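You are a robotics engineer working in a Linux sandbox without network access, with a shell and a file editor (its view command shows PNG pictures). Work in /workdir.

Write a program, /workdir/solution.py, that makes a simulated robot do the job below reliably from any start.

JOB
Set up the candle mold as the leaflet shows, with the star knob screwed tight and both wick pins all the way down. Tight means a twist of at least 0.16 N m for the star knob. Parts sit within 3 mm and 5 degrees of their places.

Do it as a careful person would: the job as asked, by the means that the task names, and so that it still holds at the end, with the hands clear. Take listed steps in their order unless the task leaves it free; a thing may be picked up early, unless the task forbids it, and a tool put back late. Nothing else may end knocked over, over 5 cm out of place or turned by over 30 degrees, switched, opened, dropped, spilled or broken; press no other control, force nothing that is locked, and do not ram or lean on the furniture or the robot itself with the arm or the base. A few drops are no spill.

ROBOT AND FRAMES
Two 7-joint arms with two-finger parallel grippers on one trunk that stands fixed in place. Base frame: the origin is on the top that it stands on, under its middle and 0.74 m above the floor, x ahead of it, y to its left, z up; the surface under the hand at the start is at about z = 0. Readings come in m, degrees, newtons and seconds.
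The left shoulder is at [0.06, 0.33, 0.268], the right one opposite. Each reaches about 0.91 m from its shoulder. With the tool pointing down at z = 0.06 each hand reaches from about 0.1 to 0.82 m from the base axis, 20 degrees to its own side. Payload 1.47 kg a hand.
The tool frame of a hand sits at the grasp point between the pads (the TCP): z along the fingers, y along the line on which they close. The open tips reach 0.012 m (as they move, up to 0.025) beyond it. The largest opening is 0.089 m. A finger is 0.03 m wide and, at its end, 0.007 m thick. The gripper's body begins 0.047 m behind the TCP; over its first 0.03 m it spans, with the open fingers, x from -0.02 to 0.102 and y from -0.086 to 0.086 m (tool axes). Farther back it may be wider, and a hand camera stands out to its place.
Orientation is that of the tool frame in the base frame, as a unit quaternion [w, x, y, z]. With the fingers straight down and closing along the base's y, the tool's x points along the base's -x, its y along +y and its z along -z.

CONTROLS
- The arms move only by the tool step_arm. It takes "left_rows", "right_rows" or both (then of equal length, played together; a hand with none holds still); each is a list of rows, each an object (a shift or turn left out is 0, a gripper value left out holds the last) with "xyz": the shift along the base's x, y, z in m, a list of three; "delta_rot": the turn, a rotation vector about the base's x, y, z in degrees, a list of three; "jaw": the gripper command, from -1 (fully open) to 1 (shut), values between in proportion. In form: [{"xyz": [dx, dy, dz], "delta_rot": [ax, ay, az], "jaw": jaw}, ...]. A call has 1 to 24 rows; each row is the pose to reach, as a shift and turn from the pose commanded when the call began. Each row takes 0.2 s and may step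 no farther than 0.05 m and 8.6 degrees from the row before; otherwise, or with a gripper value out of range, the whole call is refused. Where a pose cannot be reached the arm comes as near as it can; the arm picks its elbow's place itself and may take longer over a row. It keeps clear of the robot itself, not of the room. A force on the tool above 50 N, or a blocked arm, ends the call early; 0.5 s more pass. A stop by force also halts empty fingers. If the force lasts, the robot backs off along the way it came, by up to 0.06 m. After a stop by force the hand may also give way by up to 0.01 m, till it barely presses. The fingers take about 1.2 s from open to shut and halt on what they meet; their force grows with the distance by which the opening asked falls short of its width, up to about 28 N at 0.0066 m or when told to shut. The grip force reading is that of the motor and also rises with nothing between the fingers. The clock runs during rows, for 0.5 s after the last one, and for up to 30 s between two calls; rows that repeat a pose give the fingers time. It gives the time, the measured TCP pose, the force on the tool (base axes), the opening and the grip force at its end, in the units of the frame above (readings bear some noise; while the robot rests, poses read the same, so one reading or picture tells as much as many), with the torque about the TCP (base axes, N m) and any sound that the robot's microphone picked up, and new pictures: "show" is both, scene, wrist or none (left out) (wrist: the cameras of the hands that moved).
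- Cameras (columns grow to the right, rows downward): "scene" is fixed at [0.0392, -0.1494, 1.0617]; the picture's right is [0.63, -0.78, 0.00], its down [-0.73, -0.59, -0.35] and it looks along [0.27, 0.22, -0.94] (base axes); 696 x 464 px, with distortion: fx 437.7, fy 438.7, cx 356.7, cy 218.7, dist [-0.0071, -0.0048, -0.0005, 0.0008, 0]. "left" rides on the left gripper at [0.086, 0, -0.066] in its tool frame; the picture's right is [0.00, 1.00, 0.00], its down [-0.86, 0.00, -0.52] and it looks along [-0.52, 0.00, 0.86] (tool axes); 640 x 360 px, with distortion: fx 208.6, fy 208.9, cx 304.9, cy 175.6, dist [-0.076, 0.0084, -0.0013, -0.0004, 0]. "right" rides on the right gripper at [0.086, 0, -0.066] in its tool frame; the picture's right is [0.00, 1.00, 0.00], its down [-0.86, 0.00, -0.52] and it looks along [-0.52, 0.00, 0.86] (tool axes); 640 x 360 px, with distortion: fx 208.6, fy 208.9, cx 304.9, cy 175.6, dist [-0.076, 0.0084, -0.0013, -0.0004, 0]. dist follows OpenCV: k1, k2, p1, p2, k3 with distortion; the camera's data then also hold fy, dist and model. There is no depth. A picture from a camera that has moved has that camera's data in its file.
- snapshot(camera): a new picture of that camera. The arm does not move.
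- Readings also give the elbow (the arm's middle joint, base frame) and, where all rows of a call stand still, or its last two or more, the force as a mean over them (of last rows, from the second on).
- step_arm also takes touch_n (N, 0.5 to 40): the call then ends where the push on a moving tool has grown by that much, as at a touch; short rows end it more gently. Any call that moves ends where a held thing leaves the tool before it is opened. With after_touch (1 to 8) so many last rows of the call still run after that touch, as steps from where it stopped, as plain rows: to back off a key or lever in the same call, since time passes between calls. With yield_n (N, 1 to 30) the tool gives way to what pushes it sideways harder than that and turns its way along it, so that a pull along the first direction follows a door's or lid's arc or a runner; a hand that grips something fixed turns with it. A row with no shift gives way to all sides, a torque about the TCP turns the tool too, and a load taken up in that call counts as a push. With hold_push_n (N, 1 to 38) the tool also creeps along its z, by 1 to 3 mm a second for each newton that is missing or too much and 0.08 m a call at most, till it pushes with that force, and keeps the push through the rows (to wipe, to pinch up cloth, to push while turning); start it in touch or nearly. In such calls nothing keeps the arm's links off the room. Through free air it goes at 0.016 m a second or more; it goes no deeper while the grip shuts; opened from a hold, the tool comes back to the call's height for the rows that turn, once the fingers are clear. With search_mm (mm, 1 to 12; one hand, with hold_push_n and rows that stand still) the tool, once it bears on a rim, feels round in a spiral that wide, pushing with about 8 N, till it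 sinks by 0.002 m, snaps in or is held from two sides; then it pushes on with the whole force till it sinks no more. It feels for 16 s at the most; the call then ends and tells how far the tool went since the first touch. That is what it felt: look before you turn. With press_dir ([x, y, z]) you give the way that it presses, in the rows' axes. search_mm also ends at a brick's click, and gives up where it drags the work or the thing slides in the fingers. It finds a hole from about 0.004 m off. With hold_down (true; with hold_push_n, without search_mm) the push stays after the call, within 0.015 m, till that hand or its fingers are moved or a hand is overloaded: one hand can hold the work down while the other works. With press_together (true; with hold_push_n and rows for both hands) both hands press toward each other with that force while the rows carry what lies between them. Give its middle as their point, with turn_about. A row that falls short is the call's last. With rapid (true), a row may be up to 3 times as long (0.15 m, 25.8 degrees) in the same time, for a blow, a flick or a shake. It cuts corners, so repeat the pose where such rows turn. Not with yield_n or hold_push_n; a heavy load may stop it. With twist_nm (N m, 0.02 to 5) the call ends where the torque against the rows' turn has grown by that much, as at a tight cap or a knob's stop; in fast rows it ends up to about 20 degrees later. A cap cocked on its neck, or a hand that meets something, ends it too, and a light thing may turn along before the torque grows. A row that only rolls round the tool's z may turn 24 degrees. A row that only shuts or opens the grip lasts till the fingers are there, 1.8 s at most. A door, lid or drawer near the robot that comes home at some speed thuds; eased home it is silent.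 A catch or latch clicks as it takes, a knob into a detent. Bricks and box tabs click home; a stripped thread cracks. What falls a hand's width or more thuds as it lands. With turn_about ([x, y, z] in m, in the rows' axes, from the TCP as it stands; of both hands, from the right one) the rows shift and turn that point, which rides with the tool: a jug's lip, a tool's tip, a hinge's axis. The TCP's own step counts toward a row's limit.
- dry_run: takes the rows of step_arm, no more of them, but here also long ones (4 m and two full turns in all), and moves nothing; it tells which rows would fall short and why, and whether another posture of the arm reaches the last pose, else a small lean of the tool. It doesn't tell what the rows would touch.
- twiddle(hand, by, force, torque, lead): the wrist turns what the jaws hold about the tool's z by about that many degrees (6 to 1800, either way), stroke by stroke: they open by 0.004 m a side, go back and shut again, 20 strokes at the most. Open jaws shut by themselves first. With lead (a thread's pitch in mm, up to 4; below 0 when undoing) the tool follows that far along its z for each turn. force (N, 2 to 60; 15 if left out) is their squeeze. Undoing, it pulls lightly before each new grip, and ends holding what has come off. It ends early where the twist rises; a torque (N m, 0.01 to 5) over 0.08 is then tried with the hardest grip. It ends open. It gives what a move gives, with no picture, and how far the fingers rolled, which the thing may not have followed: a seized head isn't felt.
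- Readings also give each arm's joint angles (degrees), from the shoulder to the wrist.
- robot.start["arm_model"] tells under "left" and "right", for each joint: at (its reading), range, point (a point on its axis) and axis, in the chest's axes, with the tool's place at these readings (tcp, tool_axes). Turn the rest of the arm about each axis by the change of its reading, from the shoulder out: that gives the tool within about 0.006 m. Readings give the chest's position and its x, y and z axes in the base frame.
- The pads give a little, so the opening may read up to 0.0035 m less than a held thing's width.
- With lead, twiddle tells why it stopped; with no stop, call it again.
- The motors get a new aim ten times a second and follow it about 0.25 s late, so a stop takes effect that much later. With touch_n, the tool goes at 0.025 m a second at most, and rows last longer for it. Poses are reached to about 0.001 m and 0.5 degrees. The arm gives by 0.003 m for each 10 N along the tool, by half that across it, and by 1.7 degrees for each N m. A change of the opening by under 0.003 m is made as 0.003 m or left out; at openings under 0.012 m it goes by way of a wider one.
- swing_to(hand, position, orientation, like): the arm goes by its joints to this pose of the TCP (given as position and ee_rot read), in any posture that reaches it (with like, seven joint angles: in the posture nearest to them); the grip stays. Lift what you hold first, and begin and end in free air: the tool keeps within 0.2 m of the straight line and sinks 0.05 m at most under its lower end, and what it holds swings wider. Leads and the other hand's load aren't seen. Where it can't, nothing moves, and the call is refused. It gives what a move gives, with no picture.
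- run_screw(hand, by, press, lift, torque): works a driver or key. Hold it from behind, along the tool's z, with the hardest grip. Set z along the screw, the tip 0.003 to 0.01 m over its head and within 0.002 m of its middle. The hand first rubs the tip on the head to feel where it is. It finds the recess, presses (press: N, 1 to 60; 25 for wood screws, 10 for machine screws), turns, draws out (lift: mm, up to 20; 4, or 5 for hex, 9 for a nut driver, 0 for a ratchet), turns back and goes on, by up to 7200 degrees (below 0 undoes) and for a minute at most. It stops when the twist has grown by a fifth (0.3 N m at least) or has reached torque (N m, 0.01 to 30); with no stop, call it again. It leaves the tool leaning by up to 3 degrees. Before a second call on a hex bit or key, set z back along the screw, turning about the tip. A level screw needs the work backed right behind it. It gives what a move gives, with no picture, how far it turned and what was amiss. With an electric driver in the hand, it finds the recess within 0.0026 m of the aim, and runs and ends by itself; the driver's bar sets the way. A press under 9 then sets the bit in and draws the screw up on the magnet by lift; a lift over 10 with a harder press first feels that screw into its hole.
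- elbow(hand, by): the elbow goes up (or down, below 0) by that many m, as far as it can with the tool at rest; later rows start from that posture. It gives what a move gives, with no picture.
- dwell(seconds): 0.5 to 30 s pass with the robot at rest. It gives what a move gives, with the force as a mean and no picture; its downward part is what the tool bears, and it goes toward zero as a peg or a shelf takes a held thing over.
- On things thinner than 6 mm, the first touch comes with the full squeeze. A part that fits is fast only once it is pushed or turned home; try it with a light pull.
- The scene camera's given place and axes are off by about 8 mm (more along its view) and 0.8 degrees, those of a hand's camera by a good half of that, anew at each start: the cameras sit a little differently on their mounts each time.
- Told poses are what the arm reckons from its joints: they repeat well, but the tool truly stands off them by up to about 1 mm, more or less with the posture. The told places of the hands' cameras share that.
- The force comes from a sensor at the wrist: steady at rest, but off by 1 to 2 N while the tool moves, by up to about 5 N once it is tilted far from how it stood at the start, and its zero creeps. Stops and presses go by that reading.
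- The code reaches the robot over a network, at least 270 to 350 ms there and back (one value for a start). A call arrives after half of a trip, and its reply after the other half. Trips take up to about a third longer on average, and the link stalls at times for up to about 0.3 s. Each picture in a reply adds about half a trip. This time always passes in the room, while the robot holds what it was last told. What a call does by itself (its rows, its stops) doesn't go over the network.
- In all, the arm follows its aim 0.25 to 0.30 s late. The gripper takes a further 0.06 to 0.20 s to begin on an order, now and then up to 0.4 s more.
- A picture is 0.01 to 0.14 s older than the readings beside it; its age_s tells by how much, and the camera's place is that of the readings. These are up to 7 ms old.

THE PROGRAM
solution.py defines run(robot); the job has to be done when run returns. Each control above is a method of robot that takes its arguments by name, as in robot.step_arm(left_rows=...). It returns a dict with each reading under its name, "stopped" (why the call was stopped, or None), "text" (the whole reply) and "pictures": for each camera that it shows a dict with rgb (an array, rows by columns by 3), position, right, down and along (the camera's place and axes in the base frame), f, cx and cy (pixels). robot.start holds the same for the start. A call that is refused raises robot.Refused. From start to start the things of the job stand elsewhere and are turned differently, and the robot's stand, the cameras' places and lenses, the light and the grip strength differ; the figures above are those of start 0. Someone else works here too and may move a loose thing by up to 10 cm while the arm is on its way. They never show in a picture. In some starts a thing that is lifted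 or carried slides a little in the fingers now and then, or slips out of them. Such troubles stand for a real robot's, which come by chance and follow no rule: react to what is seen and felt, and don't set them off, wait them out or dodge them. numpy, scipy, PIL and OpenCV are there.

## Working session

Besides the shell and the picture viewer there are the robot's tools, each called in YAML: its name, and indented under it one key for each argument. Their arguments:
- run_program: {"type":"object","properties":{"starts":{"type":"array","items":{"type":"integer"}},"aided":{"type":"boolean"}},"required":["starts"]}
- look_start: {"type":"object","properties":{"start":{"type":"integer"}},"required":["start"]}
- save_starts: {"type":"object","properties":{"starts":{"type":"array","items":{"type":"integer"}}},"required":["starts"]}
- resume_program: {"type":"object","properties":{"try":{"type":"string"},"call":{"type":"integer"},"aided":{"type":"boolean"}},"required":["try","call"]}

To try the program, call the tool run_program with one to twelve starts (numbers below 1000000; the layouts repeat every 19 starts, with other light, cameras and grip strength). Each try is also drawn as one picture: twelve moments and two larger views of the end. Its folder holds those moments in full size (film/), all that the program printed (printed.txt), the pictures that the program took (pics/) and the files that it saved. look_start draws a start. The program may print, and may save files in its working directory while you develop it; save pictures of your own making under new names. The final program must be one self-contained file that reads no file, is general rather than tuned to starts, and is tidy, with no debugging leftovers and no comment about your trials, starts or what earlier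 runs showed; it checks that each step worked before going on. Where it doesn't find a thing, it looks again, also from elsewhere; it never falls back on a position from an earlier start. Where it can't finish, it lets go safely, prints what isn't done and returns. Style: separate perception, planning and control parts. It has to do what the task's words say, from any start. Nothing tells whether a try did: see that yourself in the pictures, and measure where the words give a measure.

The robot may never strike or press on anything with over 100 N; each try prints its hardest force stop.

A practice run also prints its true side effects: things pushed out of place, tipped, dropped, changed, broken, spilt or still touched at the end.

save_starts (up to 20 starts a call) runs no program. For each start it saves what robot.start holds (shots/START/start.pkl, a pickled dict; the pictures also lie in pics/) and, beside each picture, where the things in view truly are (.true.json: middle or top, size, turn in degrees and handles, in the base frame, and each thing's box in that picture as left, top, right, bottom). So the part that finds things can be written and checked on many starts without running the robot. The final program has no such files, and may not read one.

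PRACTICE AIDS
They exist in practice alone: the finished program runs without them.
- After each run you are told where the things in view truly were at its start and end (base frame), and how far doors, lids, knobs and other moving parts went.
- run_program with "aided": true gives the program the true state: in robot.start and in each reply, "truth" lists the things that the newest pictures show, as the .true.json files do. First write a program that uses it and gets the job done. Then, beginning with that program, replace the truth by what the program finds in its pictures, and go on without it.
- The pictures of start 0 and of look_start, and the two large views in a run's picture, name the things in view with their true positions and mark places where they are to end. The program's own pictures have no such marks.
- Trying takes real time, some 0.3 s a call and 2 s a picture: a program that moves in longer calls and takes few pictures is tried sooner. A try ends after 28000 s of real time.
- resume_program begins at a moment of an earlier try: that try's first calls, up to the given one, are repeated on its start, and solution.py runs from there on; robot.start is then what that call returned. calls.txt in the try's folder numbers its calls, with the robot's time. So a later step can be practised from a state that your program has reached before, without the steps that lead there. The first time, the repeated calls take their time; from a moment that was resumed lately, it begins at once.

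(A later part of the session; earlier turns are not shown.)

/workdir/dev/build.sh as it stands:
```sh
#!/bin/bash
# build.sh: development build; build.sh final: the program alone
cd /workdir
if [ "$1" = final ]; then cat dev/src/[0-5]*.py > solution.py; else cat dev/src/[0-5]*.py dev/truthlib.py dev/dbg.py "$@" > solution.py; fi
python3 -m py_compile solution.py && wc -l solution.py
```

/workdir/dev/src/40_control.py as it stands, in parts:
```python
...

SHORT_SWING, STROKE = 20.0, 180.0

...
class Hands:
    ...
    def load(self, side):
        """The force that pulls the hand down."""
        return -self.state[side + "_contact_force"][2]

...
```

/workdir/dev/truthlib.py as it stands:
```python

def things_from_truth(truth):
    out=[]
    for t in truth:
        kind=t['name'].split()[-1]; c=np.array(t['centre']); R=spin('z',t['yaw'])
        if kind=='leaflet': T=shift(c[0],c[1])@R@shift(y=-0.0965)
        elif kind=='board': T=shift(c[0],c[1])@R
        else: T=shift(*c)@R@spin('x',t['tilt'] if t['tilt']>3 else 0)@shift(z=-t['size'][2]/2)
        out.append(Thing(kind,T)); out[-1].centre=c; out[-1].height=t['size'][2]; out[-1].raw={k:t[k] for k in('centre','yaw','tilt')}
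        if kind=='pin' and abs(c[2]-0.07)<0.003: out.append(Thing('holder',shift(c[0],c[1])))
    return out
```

```bash
cd /workdir; sed -i 's/SHORT_SWING, STROKE = 20.0, 180.0/SHORT_SWING, STROKE = 20.0, 220.0/' dev/src/40_control.py; dev/build.sh final; cd runs/051_start255; sed -n 76,100p calls.txt | tr '\n' ';'; echo; python3 - <<'EOF'
import cv2,numpy as np,json,glob
fs=sorted(glob.glob('pics/*.png'))
for f in fs[12:34]:
    j=json.load(open(f[:-3]+'json')); R=np.array([j['right'],j['down'],j['along']]).T@np.array([[0,1,0],[-0.8572,0,-0.515],[-0.515,0,0.8572]])
    print(f,(np.array(j['position'])-R@[0.086,0,-0.066]).round(4),R[:,2].round(2),R[:,0].round(2))
ims=[]
for f in fs[19:27]:
    im=cv2.imread(f); cv2.putText(im,f[5:-4],(4,18),0,0.6,(0,255,255),2); ims.append(im)
cv2.imwrite('/tmp/b.png',np.vstack([np.hstack(ims[i:i+2]) for i in (0,2,4,6)]))
EOF
```

```text
2324 solution.py
76 191.1 s snapshot;77 194.5 s step_arm;78 196.8 s step_arm;79 198.7 s step_arm;80 199.1 s snapshot;81 200.6 s swing_to;82 201.0 s snapshot;83 204.0 s step_arm;84 204.3 s snapshot;85 205.7 s step_arm;86 207.8 s step_arm;87 209.3 s step_arm;88 211.3 s step_arm;89 212.8 s step_arm;90 213.2 s snapshot;91 215.0 s step_arm;92 220.4 s swing_to;93 222.2 s swing_to;94 222.6 s snapshot;95 224.5 s step_arm;96 224.9 s snapshot;97 228.3 s step_arm;98 230.6 s step_arm;99 232.6 s step_arm;100 233.1 s snapshot;
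pics/035_right.png [0.2764 0.11   0.2027] [-0. -0. -1.] [-0.98  0.22  0.  ]
pics/043_left.png [ 0.1221 -0.04    0.1739] [ 0.4  -0.02 -0.92] [0.92 0.03 0.4 ]
pics/046_left.png [ 0.1409 -0.1279  0.0697] [ 0.4  -0.02 -0.92] [0.92 0.03 0.4 ]
pics/051_left.png [ 0.1371 -0.0427  0.1796] [ 0.4  -0.02 -0.92] [0.92 0.03 0.4 ]
pics/055_left.png [0.2377 0.1597 0.1737] [ 0. -0. -1.] [ 0.48 -0.88  0.  ]
pics/057_left.png [0.2387 0.1586 0.0514] [ 0. -0. -1.] [ 0.48 -0.88  0.  ]
pics/064_left.png [0.2377 0.1588 0.0783] [ 0. -0. -1.] [ 0.48 -0.88  0.  ]
pics/069_left.png [0.2048 0.2481 0.1746] [ 0.02  0.64 -0.77] [0.03 0.77 0.64]
pics/071_left.png [0.2042 0.2479 0.0704] [ 0.02  0.64 -0.77] [0.02 0.77 0.64]
pics/076_left.png [0.2059 0.2737 0.1769] [ 0.02  0.64 -0.77] [0.03 0.77 0.64]
pics/078_left.png [0.2615 0.0674 0.1777] [ 0.18  0.52 -0.83] [0.28 0.78 0.55]
pics/081_left.png [0.2609 0.0667 0.0541] [ 0.18  0.52 -0.83] [0.28 0.79 0.55]
pics/086_left.png [0.2609 0.0668 0.1779] [ 0.18  0.52 -0.83] [0.28 0.79 0.55]
pics/094_right.png [0.2614 0.0758 0.1767] [ 0. -0. -1.] [-0.13  0.99 -0.  ]
pics/096_right.png [0.261  0.0759 0.0817] [ 0. -0. -1.] [-0.13  0.99 -0.  ]
pics/101_right.png [0.2624 0.0784 0.1775] [ 0. -0. -1.] [-0.13  0.99 -0.  ]
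pics/103_right.png [0.261  0.0735 0.1777] [-0. -0. -1.] [-0.28  0.96 -0.  ]
pics/105_right.png [0.2598 0.075  0.0511] [ 0.02 -0.09 -1.  ] [-0.29  0.95 -0.09]
pics/112_right.png [0.2601 0.0782 0.0786] [ 0.02 -0.09 -1.  ] [-0.29  0.95 -0.09]
pics/117_right.png [0.264  0.3616 0.1774] [-0.02  0.17 -0.98] [-0.12  0.98  0.17]
pics/119_right.png [0.2641 0.3616 0.128 ] [-0.02  0.17 -0.98] [-0.12  0.98  0.17]
pics/124_right.png [0.2638 0.3696 0.2263] [-0.02  0.17 -0.98] [-0.12  0.98  0.17]
```

View /tmp/b.png

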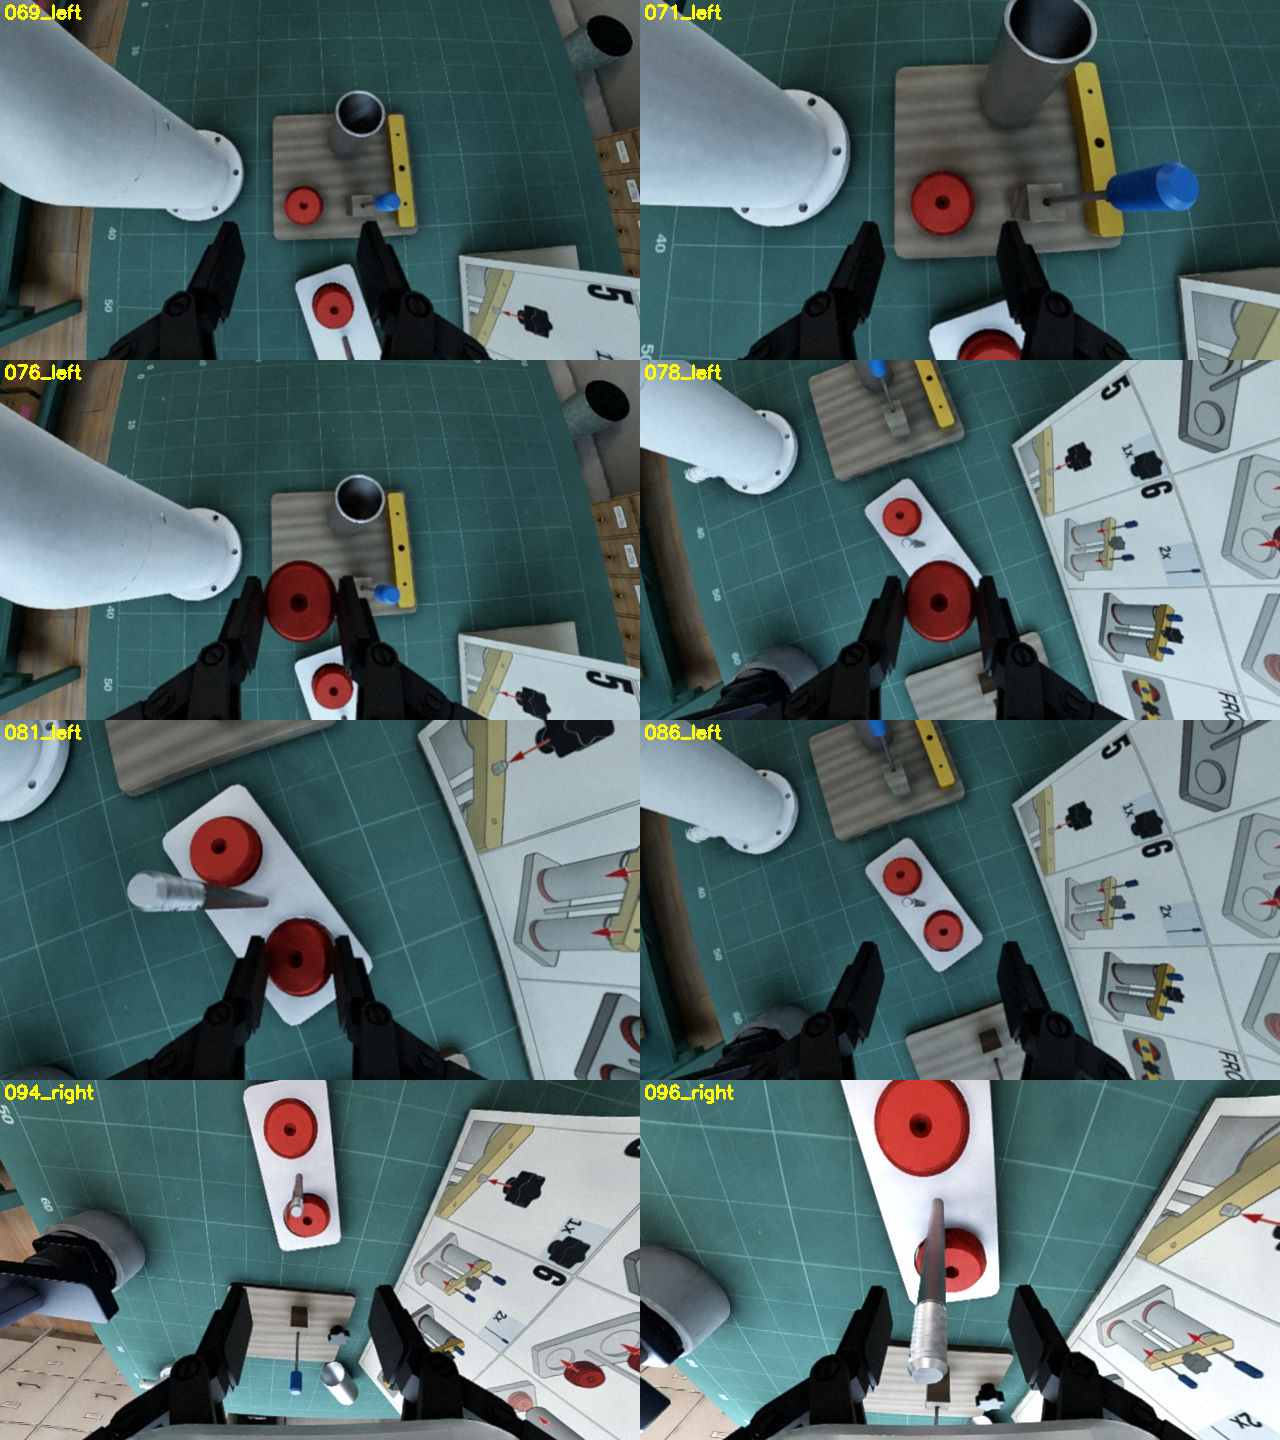

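```bash
cd /workdir; dev/build.sh final; cp solution.py dev/final_056.py; awk 'length>120' solution.py | wc -l; grep -n -i "truth\|debug\|pickle\|open(\|TODO\|start [0-9]" solution.py; grep -n "STROKE" solution.py
```

```text
2324 solution.py
0
1778:SHORT_SWING, STROKE = 20.0, 220.0
1969:            self.wind_back(arm, STROKE)
```

run_program:
  starts: [257,258,260,261,262,263,264,265,266,267,268,269]

```text
start 257: the program ran to its end; ended at 645 s after 245 calls; force stops 0; side effects: none; picture: runs/056_start257/film.png
truly, at the start (base frame, m): mold base middle [0.26, 0.125, 0.062], turned -113.0 degrees; mold seal middle [0.205, 0.283, 0.018], turned -90.0 degrees; mold tube middle [0.265, 0.37, 0.052], turned -90.0 degrees; wick pin middle [0.273, 0.281, 0.07], turned -90.0 degrees; mold seal middle [0.363, -0.201, 0.016], turned 103.0 degrees; mold tube middle [0.246, -0.267, 0.024], turned -179.0 degrees; wick pin middle [0.271, -0.081, 0.07], turned -90.0 degrees; mold yoke middle [0.332, 0.325, 0.018], turned -90.0 degrees; star knob middle [0.169, -0.191, 0.021], turned 149.0 degrees; candle mold leaflet middle [0.518, 0.163, 0.133], turned -89.0 degrees; yoke board middle [0.26, 0.325, 0.025], turned -90.0 degrees; star knob board middle [0.26, -0.125, 0.025], turned -90.0 degrees
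truly, at the end (base frame, m): mold base middle [0.26, 0.125, 0.062], turned -113.0 degrees; mold seal middle [0.242, 0.084, 0.019], turned -132.0 degrees; mold tube middle [0.278, 0.166, 0.062], turned -101.0 degrees; wick pin middle [0.277, 0.167, 0.08], turned -82.0 degrees; mold seal middle [0.277, 0.166, 0.019], turned -57.0 degrees; mold tube middle [0.243, 0.084, 0.062], turned -161.0 degrees; wick pin middle [0.243, 0.083, 0.08], turned -47.0 degrees; mold yoke middle [0.26, 0.125, 0.108], turned -113.0 degrees; star knob middle [0.26, 0.125, 0.128], turned 54.0 degrees
At the tube: things at the tube are not as they were.
At the tube: things at the tube are not as they were.
The mold is set up.

start 258: the program ran to its end; ended at 576 s after 253 calls; force stops 0; side effects: none; picture: runs/056_start258/film.png
truly, at the start (base frame, m): mold base middle [0.482, -0.049, 0.062], turned 1.0 degrees; mold seal middle [0.317, -0.095, 0.018], turned 0.0 degrees; mold tube middle [0.23, -0.035, 0.052], turned 0.0 degrees; wick pin middle [0.319, -0.027, 0.07], turned 0.0 degrees; mold seal middle [0.727, -0.124, 0.018], turned 59.0 degrees; mold tube middle [0.743, -0.033, 0.052], turned 50.0 degrees; wick pin middle [0.681, -0.029, 0.07], turned 0.0 degrees; mold yoke middle [0.275, 0.032, 0.018], turned 0.0 degrees; star knob middle [0.762, 0.043, 0.021], turned 101.0 degrees; candle mold leaflet middle [0.599, 0.2, 0.133], turned 4.0 degrees; yoke board middle [0.275, -0.04, 0.025], turned 0.0 degrees
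truly, at the end (base frame, m): mold base middle [0.482, -0.049, 0.062], turned 1.0 degrees; mold seal middle [0.437, -0.051, 0.019], turned 51.0 degrees; mold tube middle [0.437, -0.051, 0.062], turned 15.0 degrees; wick pin middle [0.526, -0.048, 0.08], turned 51.0 degrees; mold seal middle [0.527, -0.048, 0.019], turned -163.0 degrees; mold tube middle [0.527, -0.048, 0.062], turned 5.0 degrees; wick pin middle [0.437, -0.05, 0.08], turned 49.0 degrees; mold yoke middle [0.482, -0.049, 0.108], turned 1.0 degrees; star knob middle [0.482, -0.049, 0.128], turned -10.0 degrees
The mold is set up.

start 260: the program ran to its end; ended at 598 s after 265 calls; force stops 0; side effects: none; picture: runs/056_start260/film.png
truly, at the start (base frame, m): mold base middle [0.487, -0.044, 0.062], turned -22.0 degrees; mold seal middle [0.317, -0.095, 0.018], turned 0.0 degrees; mold tube middle [0.23, -0.035, 0.052], turned 0.0 degrees; wick pin middle [0.319, -0.027, 0.07], turned 0.0 degrees; mold seal middle [0.708, -0.127, 0.018], turned 100.0 degrees; mold tube middle [0.711, 0.034, 0.052], turned 6.0 degrees; wick pin middle [0.681, -0.029, 0.07], turned 0.0 degrees; mold yoke middle [0.275, 0.032, 0.018], turned 0.0 degrees; star knob middle [0.822, 0.026, 0.014], turned 127.0 degrees; candle mold leaflet middle [0.581, 0.185, 0.133], turned 0.0 degrees; yoke board middle [0.275, -0.04, 0.025], turned 0.0 degrees
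truly, at the end (base frame, m): mold base middle [0.488, -0.044, 0.062], turned -22.0 degrees; mold seal middle [0.53, -0.061, 0.019], turned -9.0 degrees; mold tube middle [0.529, -0.061, 0.062], turned 18.0 degrees; wick pin middle [0.53, -0.061, 0.08], turned 35.0 degrees; mold seal middle [0.446, -0.028, 0.019], turned 42.0 degrees; mold tube middle [0.446, -0.027, 0.062], turned 33.0 degrees; wick pin middle [0.446, -0.027, 0.08], turned 38.0 degrees; mold yoke middle [0.488, -0.044, 0.108], turned -22.0 degrees; star knob middle [0.488, -0.044, 0.128], turned 1.0 degrees
The mold is set up.

start 261: the program ran to its end; ended at 563 s after 230 calls; force stops 0; side effects: none; picture: runs/056_start261/film.png
truly, at the start (base frame, m): mold base middle [0.251, 0.115, 0.062], turned -73.0 degrees; mold seal middle [0.205, 0.283, 0.018], turned -90.0 degrees; mold tube middle [0.265, 0.37, 0.052], turned -90.0 degrees; wick pin middle [0.273, 0.281, 0.07], turned -90.0 degrees; mold seal middle [0.158, -0.104, 0.016], turned -31.0 degrees; mold tube middle [0.418, -0.203, 0.024], turned -100.0 degrees; wick pin middle [0.271, -0.081, 0.07], turned -90.0 degrees; mold yoke middle [0.332, 0.325, 0.018], turned -90.0 degrees; star knob middle [0.265, -0.193, 0.021], turned -7.0 degrees; candle mold leaflet middle [0.492, 0.151, 0.133], turned -85.0 degrees; yoke board middle [0.26, 0.325, 0.025], turned -90.0 degrees; star knob board middle [0.26, -0.125, 0.025], turned -90.0 degrees
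truly, at the end (base frame, m): mold base middle [0.251, 0.116, 0.062], turned -73.0 degrees; mold seal middle [0.264, 0.073, 0.019], turned -108.0 degrees; mold tube middle [0.237, 0.158, 0.062], turned -89.0 degrees; wick pin middle [0.238, 0.159, 0.08], turned -44.0 degrees; mold seal middle [0.238, 0.158, 0.019], turned 29.0 degrees; mold tube middle [0.264, 0.073, 0.062], turned 129.0 degrees; wick pin middle [0.264, 0.073, 0.08], turned -18.0 degrees; mold yoke middle [0.25, 0.116, 0.108], turned -73.0 degrees; star knob middle [0.251, 0.115, 0.128], turned -38.0 degrees
The mold is set up.

start 262: the program ran to its end; ended at 617 s after 251 calls; force stops 0; side effects: none; picture: runs/056_start262/film.png
truly, at the start (base frame, m): mold base middle [0.25, 0.124, 0.062], turned -84.0 degrees; mold seal middle [0.205, 0.283, 0.018], turned -90.0 degrees; mold tube middle [0.265, 0.37, 0.052], turned -90.0 degrees; wick pin middle [0.273, 0.281, 0.07], turned -90.0 degrees; mold seal middle [0.156, -0.143, 0.016], turned -137.0 degrees; mold tube middle [0.338, -0.263, 0.024], turned 3.0 degrees; wick pin middle [0.271, -0.081, 0.07], turned -90.0 degrees; mold yoke middle [0.332, 0.325, 0.018], turned -90.0 degrees; star knob middle [0.261, -0.199, 0.021], turned -120.0 degrees; candle mold leaflet middle [0.497, 0.131, 0.133], turned -89.0 degrees; star knob board middle [0.26, -0.125, 0.025], turned -90.0 degrees; yoke board middle [0.26, 0.325, 0.025], turned -90.0 degrees
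truly, at the end (base frame, m): mold base middle [0.249, 0.125, 0.062], turned -85.0 degrees; mold seal middle [0.252, 0.08, 0.019], turned -58.0 degrees; mold tube middle [0.245, 0.17, 0.062], turned -73.0 degrees; wick pin middle [0.245, 0.17, 0.08], turned -31.0 degrees; mold seal middle [0.245, 0.17, 0.019], turned -118.0 degrees; mold tube middle [0.252, 0.08, 0.062], turned 120.0 degrees; wick pin middle [0.253, 0.08, 0.08], turned -31.0 degrees; mold yoke middle [0.249, 0.125, 0.108], turned -85.0 degrees; star knob middle [0.249, 0.125, 0.128], turned 118.0 degrees
At the tube: the tube slipped out.
The mold is set up.

start 263: the program ran to its end; ended at 565 s after 244 calls; force stops 0; side effects: none; picture: runs/056_start263/film.png
truly, at the start (base frame, m): mold base middle [0.492, 0.036, 0.062], turned -178.0 degrees; mold seal middle [0.683, 0.095, 0.018], turned 180.0 degrees; mold tube middle [0.77, 0.035, 0.052], turned -180.0 degrees; wick pin middle [0.681, 0.027, 0.07], turned -180.0 degrees; mold seal middle [0.297, 0.144, 0.015], turned 101.0 degrees; mold tube middle [0.263, 0.054, 0.052], turned 125.0 degrees; wick pin middle [0.319, 0.029, 0.07], turned -180.0 degrees; mold yoke middle [0.725, -0.032, 0.018], turned -180.0 degrees; star knob middle [0.203, -0.026, 0.021], turned -68.0 degrees; candle mold leaflet middle [0.606, -0.19, 0.133], turned 176.0 degrees; star knob board middle [0.275, 0.04, 0.025], turned -180.0 degrees; yoke board middle [0.725, 0.04, 0.025], turned 180.0 degrees
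truly, at the end (base frame, m): mold base middle [0.492, 0.036, 0.062], turned -178.0 degrees; mold seal middle [0.447, 0.034, 0.019], turned 65.0 degrees; mold tube middle [0.538, 0.037, 0.062], turned -152.0 degrees; wick pin middle [0.447, 0.034, 0.08], turned -106.0 degrees; mold seal middle [0.537, 0.037, 0.019], turned 156.0 degrees; mold tube middle [0.447, 0.034, 0.062], turned 79.0 degrees; wick pin middle [0.537, 0.037, 0.08], turned -130.0 degrees; mold yoke middle [0.492, 0.036, 0.108], turned -178.0 degrees; star knob middle [0.492, 0.036, 0.128], turned -131.0 degrees
At the tube: the tube slipped out.
The mold is set up.

start 264: the program ran to its end; ended at 741 s after 325 calls; force stops 0; side effects: none; picture: runs/056_start264/film.png
truly, at the start (base frame, m): mold base middle [0.475, -0.052, 0.062], turned -2.0 degrees; mold seal middle [0.317, -0.095, 0.018], turned 0.0 degrees; mold tube middle [0.23, -0.035, 0.052], turned 0.0 degrees; wick pin middle [0.319, -0.027, 0.07], turned 0.0 degrees; mold seal middle [0.683, -0.095, 0.018], turned 0.0 degrees; mold tube middle [0.874, -0.002, 0.024], turned -85.0 degrees; wick pin middle [0.681, -0.027, 0.07], turned 0.0 degrees; mold yoke middle [0.275, 0.032, 0.018], turned 0.0 degrees; star knob middle [0.75, -0.069, 0.021], turned -73.0 degrees; candle mold leaflet middle [0.551, 0.185, 0.133], turned 4.0 degrees; yoke board middle [0.275, -0.04, 0.025], turned 0.0 degrees; star knob board middle [0.725, -0.04, 0.025], turned 0.0 degrees
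truly, at the end (base frame, m): mold base middle [0.475, -0.052, 0.062], turned -2.0 degrees; mold seal middle [0.431, -0.051, 0.019], turned 48.0 degrees; mold tube middle [0.52, -0.055, 0.062], turned 52.0 degrees; wick pin middle [0.43, -0.051, 0.08], turned 54.0 degrees; mold seal middle [0.52, -0.054, 0.019], turned 118.0 degrees; mold tube middle [0.431, -0.051, 0.062], turned 88.0 degrees; wick pin middle [0.52, -0.054, 0.08], turned 95.0 degrees; mold yoke middle [0.475, -0.053, 0.108], turned -2.0 degrees; star knob middle [0.475, -0.052, 0.128], turned 154.0 degrees
At the tube: things at the tube are not as they were.
At the tube: things at the tube are not as they were.
At the tube: no way was found to take the tube.
At the tube: things at the tube are not as they were.
At the tube: things at the tube are not as they were.
At the tube: things at the tube are not as they were.
At the tube: things at the tube are not as they were.
At the tube: things at the tube are not as they were.
The mold is set up.

start 265: the program ran to its end; ended at 743 s after 270 calls; force stops 0; side effects: mold tube0 on the floor; picture: runs/056_start265/film.png
truly, at the start (base frame, m): mold base middle [0.256, 0.129, 0.062], turned -80.0 degrees; mold seal middle [0.205, 0.283, 0.018], turned -90.0 degrees; mold tube middle [0.265, 0.37, 0.052], turned -90.0 degrees; wick pin middle [0.273, 0.281, 0.07], turned -90.0 degrees; mold seal middle [0.161, -0.202, 0.018], turned -91.0 degrees; mold tube middle [0.285, -0.209, 0.052], turned 106.0 degrees; wick pin middle [0.267, -0.098, 0.07], turned -92.0 degrees; mold yoke middle [0.332, 0.325, 0.018], turned -90.0 degrees; star knob middle [0.377, -0.106, 0.016], turned 104.0 degrees; candle mold leaflet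 middle [0.532, 0.073, 0.133], turned -85.0 degrees; star knob board middle [0.255, -0.142, 0.025], turned -92.0 degrees; yoke board middle [0.26, 0.325, 0.025], turned -90.0 degrees
truly, at the end (base frame, m): mold base middle [0.256, 0.129, 0.062], turned -80.0 degrees; mold seal middle [0.265, 0.085, 0.019], turned -52.0 degrees; wick pin middle [0.273, 0.281, 0.07], turned -90.0 degrees; mold seal middle [0.248, 0.173, 0.019], turned -45.0 degrees; mold tube middle [0.248, 0.173, 0.063], turned -116.0 degrees; wick pin middle [0.267, -0.098, 0.07], turned -92.0 degrees; mold yoke middle [0.332, 0.324, 0.018], turned -90.0 degrees; star knob middle [0.377, -0.106, 0.016], turned 104.0 degrees
At the tube: the tube slipped out.
At the tube: the tube slipped out.
At the tube: no way was found to take the tube.
At the tube: no way was found to take the tube.
At the tube: no way was found to take the tube.
At the tube: no way was found to take the tube.
At the tube: no way was found to take the tube.
At the tube: no way was found to take the tube.
Not done: a tube is not fitted, a yoke is not fitted, a knob is not fitted, a pin is not fitted, a pin is not fitted, the knob is not tight.

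start 266: the program ran to its end; ended at 556 s after 233 calls; force stops 0; side effects: none; picture: runs/056_start266/film.png
truly, at the start (base frame, m): mold base middle [0.261, 0.128, 0.062], turned -85.0 degrees; mold seal middle [0.205, 0.283, 0.018], turned -90.0 degrees; mold tube middle [0.265, 0.37, 0.052], turned -90.0 degrees; wick pin middle [0.273, 0.281, 0.07], turned -90.0 degrees; mold seal middle [0.201, -0.083, 0.018], turned -90.0 degrees; mold tube middle [0.382, -0.258, 0.025], turned 7.0 degrees; wick pin middle [0.269, -0.081, 0.07], turned -90.0 degrees; mold yoke middle [0.332, 0.325, 0.018], turned -90.0 degrees; star knob middle [0.19, -0.202, 0.021], turned 169.0 degrees; star knob board middle [0.257, -0.125, 0.025], turned -90.0 degrees; candle mold leaflet middle [0.532, 0.119, 0.133], turned -82.0 degrees; yoke board middle [0.26, 0.325, 0.025], turned -90.0 degrees
truly, at the end (base frame, m): mold base middle [0.261, 0.128, 0.062], turned -85.0 degrees; mold seal middle [0.265, 0.084, 0.019], turned -42.0 degrees; mold tube middle [0.258, 0.173, 0.062], turned -78.0 degrees; wick pin middle [0.258, 0.173, 0.08], turned -7.0 degrees; mold seal middle [0.258, 0.173, 0.019], turned -127.0 degrees; mold tube middle [0.264, 0.084, 0.062], turned 41.0 degrees; wick pin middle [0.265, 0.084, 0.08], turned -7.0 degrees; mold yoke middle [0.262, 0.128, 0.108], turned -85.0 degrees; star knob middle [0.261, 0.128, 0.128], turned 142.0 degrees
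The mold is set up.

start 267: the program ran to its end; ended at 515 s after 225 calls; force stops 0; side effects: none; picture: runs/056_start267/film.png
truly, at the start (base frame, m): mold base middle [0.509, 0.045, 0.062], turned -179.0 degrees; mold seal middle [0.683, 0.095, 0.018], turned 180.0 degrees; mold tube middle [0.77, 0.035, 0.052], turned 180.0 degrees; wick pin middle [0.681, 0.027, 0.07], turned 180.0 degrees; mold seal middle [0.31, 0.101, 0.018], turned 179.0 degrees; mold tube middle [0.211, 0.101, 0.052], turned 158.0 degrees; wick pin middle [0.311, 0.033, 0.07], turned 179.0 degrees; mold yoke middle [0.725, -0.032, 0.018], turned 180.0 degrees; star knob middle [0.213, -0.003, 0.021], turned -21.0 degrees; candle mold leaflet middle [0.596, -0.202, 0.133], turned 171.0 degrees; star knob board middle [0.267, 0.047, 0.025], turned 179.0 degrees
truly, at the end (base frame, m): mold base middle [0.509, 0.045, 0.062], turned -179.0 degrees; mold seal middle [0.554, 0.046, 0.019], turned 86.0 degrees; mold tube middle [0.554, 0.046, 0.062], turned -142.0 degrees; wick pin middle [0.464, 0.044, 0.08], turned -106.0 degrees; mold seal middle [0.465, 0.045, 0.019], turned 60.0 degrees; mold tube middle [0.465, 0.045, 0.062], turned 97.0 degrees; wick pin middle [0.554, 0.046, 0.08], turned 121.0 degrees; mold yoke middle [0.509, 0.045, 0.108], turned -179.0 degrees; star knob middle [0.509, 0.045, 0.128], turned -24.0 degrees
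The mold is set up.

start 268: the program ran to its end; ended at 620 s after 275 calls; force stops 0; side effects: none; picture: runs/056_start268/film.png
truly, at the start (base frame, m): mold base middle [0.493, -0.043, 0.062], turned 7.0 degrees; mold seal middle [0.317, -0.095, 0.018], turned 0.0 degrees; mold tube middle [0.23, -0.035, 0.052], turned 0.0 degrees; wick pin middle [0.319, -0.027, 0.07], turned 0.0 degrees; mold seal middle [0.7, 0.029, 0.018], turned 94.0 degrees; mold tube middle [0.778, -0.114, 0.052], turned -131.0 degrees; wick pin middle [0.681, -0.025, 0.07], turned -5.0 degrees; mold yoke middle [0.275, 0.032, 0.018], turned 0.0 degrees; star knob middle [0.764, 0.008, 0.021], turned 58.0 degrees; candle mold leaflet middle [0.544, 0.224, 0.133], turned -11.0 degrees; yoke board middle [0.275, -0.04, 0.025], turned 0.0 degrees
truly, at the end (base frame, m): mold base middle [0.493, -0.043, 0.062], turned 7.0 degrees; mold seal middle [0.538, -0.038, 0.019], turned -113.0 degrees; mold tube middle [0.538, -0.038, 0.062], turned 8.0 degrees; wick pin middle [0.448, -0.049, 0.08], turned 55.0 degrees; mold seal middle [0.448, -0.049, 0.019], turned -127.0 degrees; mold tube middle [0.448, -0.049, 0.062], turned -163.0 degrees; wick pin middle [0.538, -0.038, 0.08], turned 49.0 degrees; mold yoke middle [0.493, -0.043, 0.108], turned 7.0 degrees; star knob middle [0.493, -0.043, 0.128], turned -7.0 degrees
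The mold is set up.

start 269: the program ran to its end; ended at 668 s after 302 calls; force stops 0; side effects: none; picture: runs/056_start269/film.png
truly, at the start (base frame, m): mold base middle [0.48, -0.043, 0.062], turned 2.0 degrees; mold seal middle [0.267, -0.095, 0.018], turned 0.0 degrees; mold tube middle [0.18, -0.035, 0.052], turned 0.0 degrees; wick pin middle [0.269, -0.027, 0.07], turned 0.0 degrees; mold seal middle [0.662, -0.084, 0.018], turned 120.0 degrees; mold tube middle [0.811, -0.157, 0.024], turned -129.0 degrees; wick pin middle [0.64, -0.028, 0.07], turned 0.0 degrees; mold yoke middle [0.225, 0.032, 0.018], turned 0.0 degrees; star knob middle [0.702, 0.044, 0.021], turned -121.0 degrees; candle mold leaflet middle [0.539, 0.223, 0.133], turned -11.0 degrees; yoke board middle [0.225, -0.04, 0.025], turned 0.0 degrees; star knob board middle [0.684, -0.039, 0.025], turned 0.0 degrees
truly, at the end (base frame, m): mold base middle [0.481, -0.041, 0.062], turned 3.0 degrees; mold seal middle [0.436, -0.044, 0.019], turned 51.0 degrees; mold tube middle [0.436, -0.045, 0.062], turned -12.0 degrees; wick pin middle [0.526, -0.038, 0.08], turned -78.0 degrees; mold seal middle [0.526, -0.038, 0.019], turned 154.0 degrees; mold tube middle [0.525, -0.038, 0.062], turned -100.0 degrees; wick pin middle [0.436, -0.044, 0.08], turned -115.0 degrees; mold yoke middle [0.481, -0.041, 0.108], turned 4.0 degrees; star knob middle [0.481, -0.041, 0.128], turned -94.0 degrees
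At the seal: the seal slipped out.
The seal does not show well in the hand.
At the seal: the right hand did not arrive: it fell short.
At the tube: the tube slipped out.
At the pin: the left arm was stopped on its way: stopped (left hand): the held thing left the tool; the commanded pose is now the measured one.
The mold is set up.
```

View /workdir/runs/056_start265/film.png

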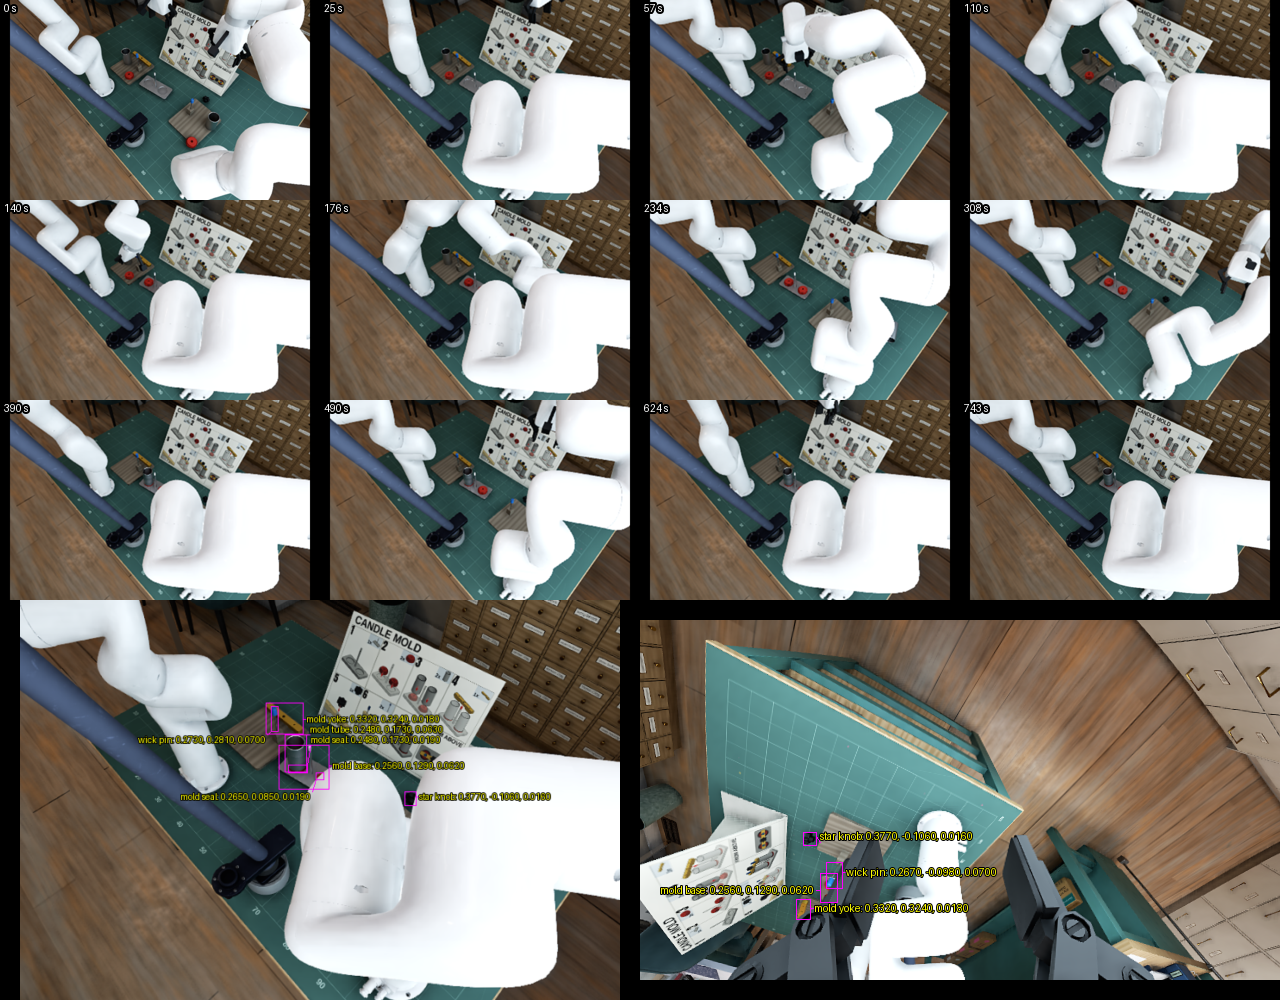

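View /workdir/runs/056_start269/film.png

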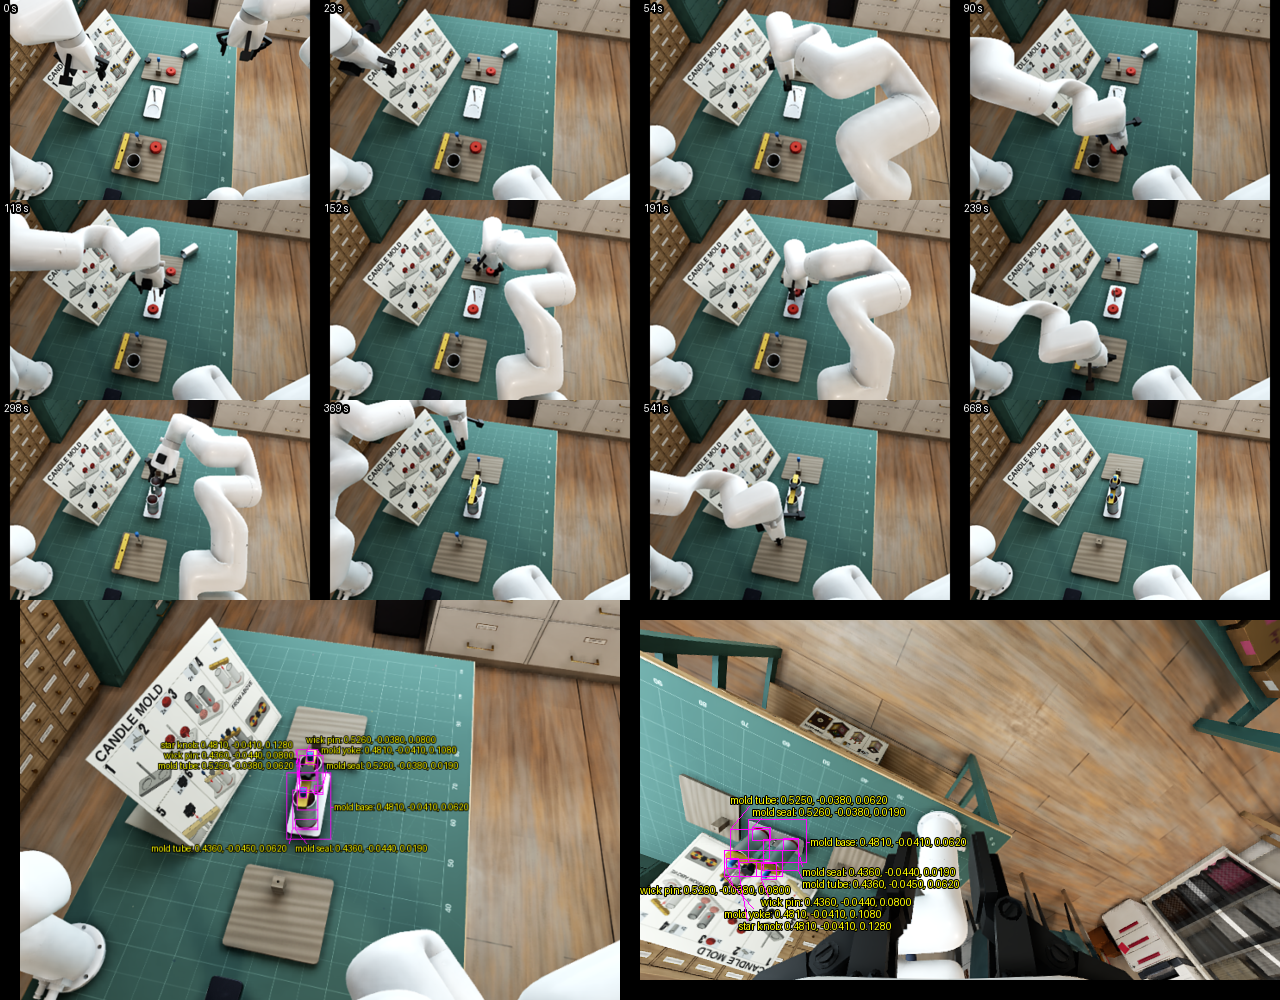

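```bash
cd /workdir/runs/056_start265; sed -n 95,200p calls.txt | sed 's/snapshot/PIC/; s/step_arm/st/; s/swing_to/sw/; s/ s / /' | tr '\n' ';'; echo; python3 - <<'EOF'
import cv2,numpy as np,json,glob
fs=sorted(glob.glob('pics/*.png'))
for i,f in enumerate(fs):
    if not 26<=i<62: continue
    j=json.load(open(f[:-3]+'json')); R=np.array([j['right'],j['down'],j['along']]).T@np.array([[0,1,0],[-0.8572,0,-0.515],[-0.515,0,0.8572]])
    print(i,f,(np.array(j['position'])-R@[0.086,0,-0.066]).round(3),R[:,2].round(2),R[:,0].round(2))
EOF
```

```text
95 210.4 PIC;96 212.2 st;97 212.6 PIC;98 215.9 st;99 218.1 st;100 220.2 st;101 221.4 st;102 221.7 PIC;103 223.9 st;104 224.2 PIC;105 230.0 sw;106 230.3 PIC;107 234.0 sw;108 234.3 PIC;109 236.8 sw;110 239.7 sw;111 242.9 sw;112 243.2 PIC;113 246.1 sw;114 246.4 PIC;115 253.2 sw;116 253.5 PIC;117 256.1 sw;118 256.4 PIC;119 261.4 sw;120 261.8 PIC;121 266.3 sw;122 270.1 sw;123 270.4 PIC;124 273.0 sw;125 273.3 PIC;126 278.4 sw;127 278.7 PIC;128 307.8 sw;129 309.1 sw;130 309.4 PIC;131 312.3 st;132 312.6 PIC;133 315.9 st;134 318.1 st;135 320.7 st;136 321.0 PIC;137 323.6 sw;138 325.6 sw;139 328.4 sw;140 328.6 PIC;141 331.5 st;142 331.8 PIC;143 333.9 st;144 337.3 st;145 338.7 st;146 341.0 st;147 342.4 st;148 342.7 PIC;149 344.2 st;150 365.3 PIC;151 370.0 sw;152 370.3 PIC;153 373.2 sw;154 373.5 PIC;155 375.2 sw;156 377.4 sw;157 379.8 sw;158 380.1 PIC;159 383.0 sw;160 383.3 PIC;161 389.9 sw;162 390.2 PIC;163 392.8 sw;164 393.1 PIC;165 398.2 sw;166 398.5 PIC;167 403.2 sw;168 406.3 sw;169 406.6 PIC;170 409.4 sw;171 409.7 PIC;172 414.7 sw;173 415.0 PIC;174 437.9 PIC;175 444.5 sw;176 444.8 PIC;177 447.7 sw;178 448.0 PIC;179 449.8 sw;180 452.7 sw;181 455.1 sw;182 455.4 PIC;183 458.3 sw;184 458.6 PIC;185 465.2 sw;186 465.5 PIC;187 468.1 sw;188 468.4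 PIC;189 473.5 sw;190 473.8 PIC;191 478.3 sw;192 482.0 sw;193 482.3 PIC;194 485.0 sw;195 485.3 PIC;196 490.3 sw;197 490.6 PIC;198 513.4 PIC;199 520.0 sw;200 520.3 PIC;
26 pics/094_left.png [ 0.284 -0.209  0.126] [-0.  0. -1.] [ 0.1  -0.99 -0.  ]
27 pics/100_left.png [ 0.284 -0.21   0.222] [ 0. -0. -1.] [ 0.1  -0.99  0.  ]
28 pics/102_left.png [ 0.284 -0.21   0.223] [ 0. -0. -1.] [ 0.1  -0.99  0.  ]
29 pics/105_left.png [0.32 0.2  0.38] [ 0.26  0.   -0.97] [ 0.97 -0.    0.26]
30 pics/107_left.png [0.499 0.001 0.379] [ 0.   -0.25 -0.97] [ 0.   -0.97  0.25]
31 pics/112_right.png [ 0.321 -0.201  0.382] [ 0.26  0.   -0.97] [0.97 0.   0.26]
32 pics/114_right.png [ 0.501 -0.     0.382] [ 0.    0.26 -0.97] [0.   0.97 0.26]
33 pics/117_right.png [0.267 0.362 0.177] [-0.04  0.17 -0.98] [-0.26  0.95  0.17]
34 pics/120_right.png [0.268 0.362 0.128] [-0.04  0.17 -0.98] [-0.26  0.95  0.17]
35 pics/125_right.png [0.266 0.37  0.224] [-0.05  0.17 -0.98] [-0.27  0.95  0.17]
36 pics/128_right.png [0.266 0.37  0.224] [-0.05  0.17 -0.98] [-0.27  0.95  0.17]
37 pics/130_right.png [ 0.321 -0.201  0.382] [ 0.26  0.   -0.97] [ 0.97 -0.    0.26]
38 pics/133_right.png [ 0.501 -0.001  0.382] [ 0.    0.26 -0.97] [0.   0.97 0.26]
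39 pics/137_left.png [0.321 0.201 0.38 ] [ 0.26  0.   -0.97] [0.97 0.   0.26]
40 pics/139_left.png [0.5   0.001 0.38 ] [ 0.   -0.26 -0.97] [ 0.   -0.97  0.26]
41 pics/142_left.png [0.4   0.301 0.38 ] [ 0.    0.26 -0.97] [0.   0.97 0.26]
42 pics/144_left.png [0.55  0.101 0.38 ] [ 0.26  0.   -0.97] [0.97 0.   0.26]
43 pics/147_left.png [0.399 0.101 0.38 ] [-0.16  0.06 -0.99] [-0.93  0.34  0.17]
44 pics/150_right.png [ 0.401 -0.301  0.382] [-0.   -0.26 -0.97] [-0.   -0.97  0.26]
45 pics/152_right.png [ 0.551 -0.101  0.382] [ 0.26  0.   -0.97] [0.97 0.   0.26]
46 pics/155_right.png [ 0.401 -0.101  0.382] [-0.16 -0.06 -0.98] [-0.93 -0.34  0.17]
47 pics/159_right.png [ 0.452 -0.329  0.176] [-0.82 -0.31 -0.49] [-0.46 -0.17  0.87]
48 pics/161_right.png [ 0.452 -0.33   0.05 ] [-0.82 -0.31 -0.49] [-0.46 -0.17  0.87]
49 pics/165_right.png [ 0.418 -0.344  0.178] [-0.82 -0.31 -0.49] [-0.46 -0.17  0.87]
50 pics/170_right.png [0.253 0.18  0.225] [-0.31 -0.39 -0.87] [ 0.53  0.69 -0.5 ]
51 pics/172_right.png [0.252 0.176 0.118] [-0.31 -0.39 -0.87] [ 0.53  0.69 -0.5 ]
52 pics/178_right.png [0.265 0.192 0.133] [-0.31 -0.39 -0.87] [ 0.53  0.69 -0.5 ]
53 pics/181_right.png [0.264 0.195 0.174] [-0.31 -0.39 -0.87] [ 0.53  0.69 -0.5 ]
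54 pics/184_right.png [ 0.321 -0.2    0.382] [ 0.26 -0.   -0.97] [ 0.97 -0.    0.26]
55 pics/186_right.png [0.501 0.    0.382] [ 0.    0.26 -0.97] [-0.    0.97  0.26]
56 pics/190_left.png [0.32  0.201 0.38 ] [ 0.26  0.   -0.97] [0.97 0.   0.26]
57 pics/192_left.png [0.5   0.001 0.38 ] [-0.   -0.25 -0.97] [-0.   -0.97  0.25]
58 pics/195_left.png [0.4   0.301 0.38 ] [ 0.    0.26 -0.97] [0.   0.97 0.26]
59 pics/197_left.png [0.55  0.101 0.38 ] [ 0.25  0.   -0.97] [ 0.97 -0.    0.25]
60 pics/199_left.png [0.4   0.101 0.38 ] [-0.16  0.06 -0.99] [-0.93  0.34  0.17]
61 pics/202_right.png [ 0.401 -0.301  0.382] [ 0.   -0.26 -0.97] [ 0.   -0.97  0.26]
```

```bash
cd /workdir && cmp solution.py dev/final_056.py && echo "same as tested" && python3 -m py_compile solution.py && echo compiled && wc -l solution.py && grep -nE "open\(|pickle|\.load\(|truth|imwrite|\.save\(" solution.py | head; ls -d runs/056_* ; for d in runs/056_*; do echo "== $d"; tail -n 3 $d/printed.txt; done
```

```text
same as tested
compiled
2324 solution.py
1929:            if self.load(side) > 2.0:
runs/056_start257
runs/056_start258
runs/056_start260
runs/056_start261
runs/056_start262
runs/056_start263
runs/056_start264
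runs/056_start265
runs/056_start266
runs/056_start267
runs/056_start268
runs/056_start269
== runs/056_start257
At the tube: things at the tube are not as they were.
At the tube: things at the tube are not as they were.
The mold is set up.
== runs/056_start258
The mold is set up.
== runs/056_start260
The mold is set up.
== runs/056_start261
The mold is set up.
== runs/056_start262
At the tube: the tube slipped out.
The mold is set up.
== runs/056_start263
At the tube: the tube slipped out.
The mold is set up.
== runs/056_start264
At the tube: things at the tube are not as they were.
At the tube: things at the tube are not as they were.
The mold is set up.
== runs/056_start265
At the tube: no way was found to take the tube.
At the tube: no way was found to take the tube.
Not done: a tube is not fitted, a yoke is not fitted, a knob is not fitted, a pin is not fitted, a pin is not fitted, the knob is not tight.
== runs/056_start266
The mold is set up.
== runs/056_start267
The mold is set up.
== runs/056_start268
The mold is set up.
== runs/056_start269
At the tube: the tube slipped out.
At the pin: the left arm was stopped on its way: stopped (left hand): the held thing left the tool; the commanded pose is now the measured one.
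The mold is set up.
```

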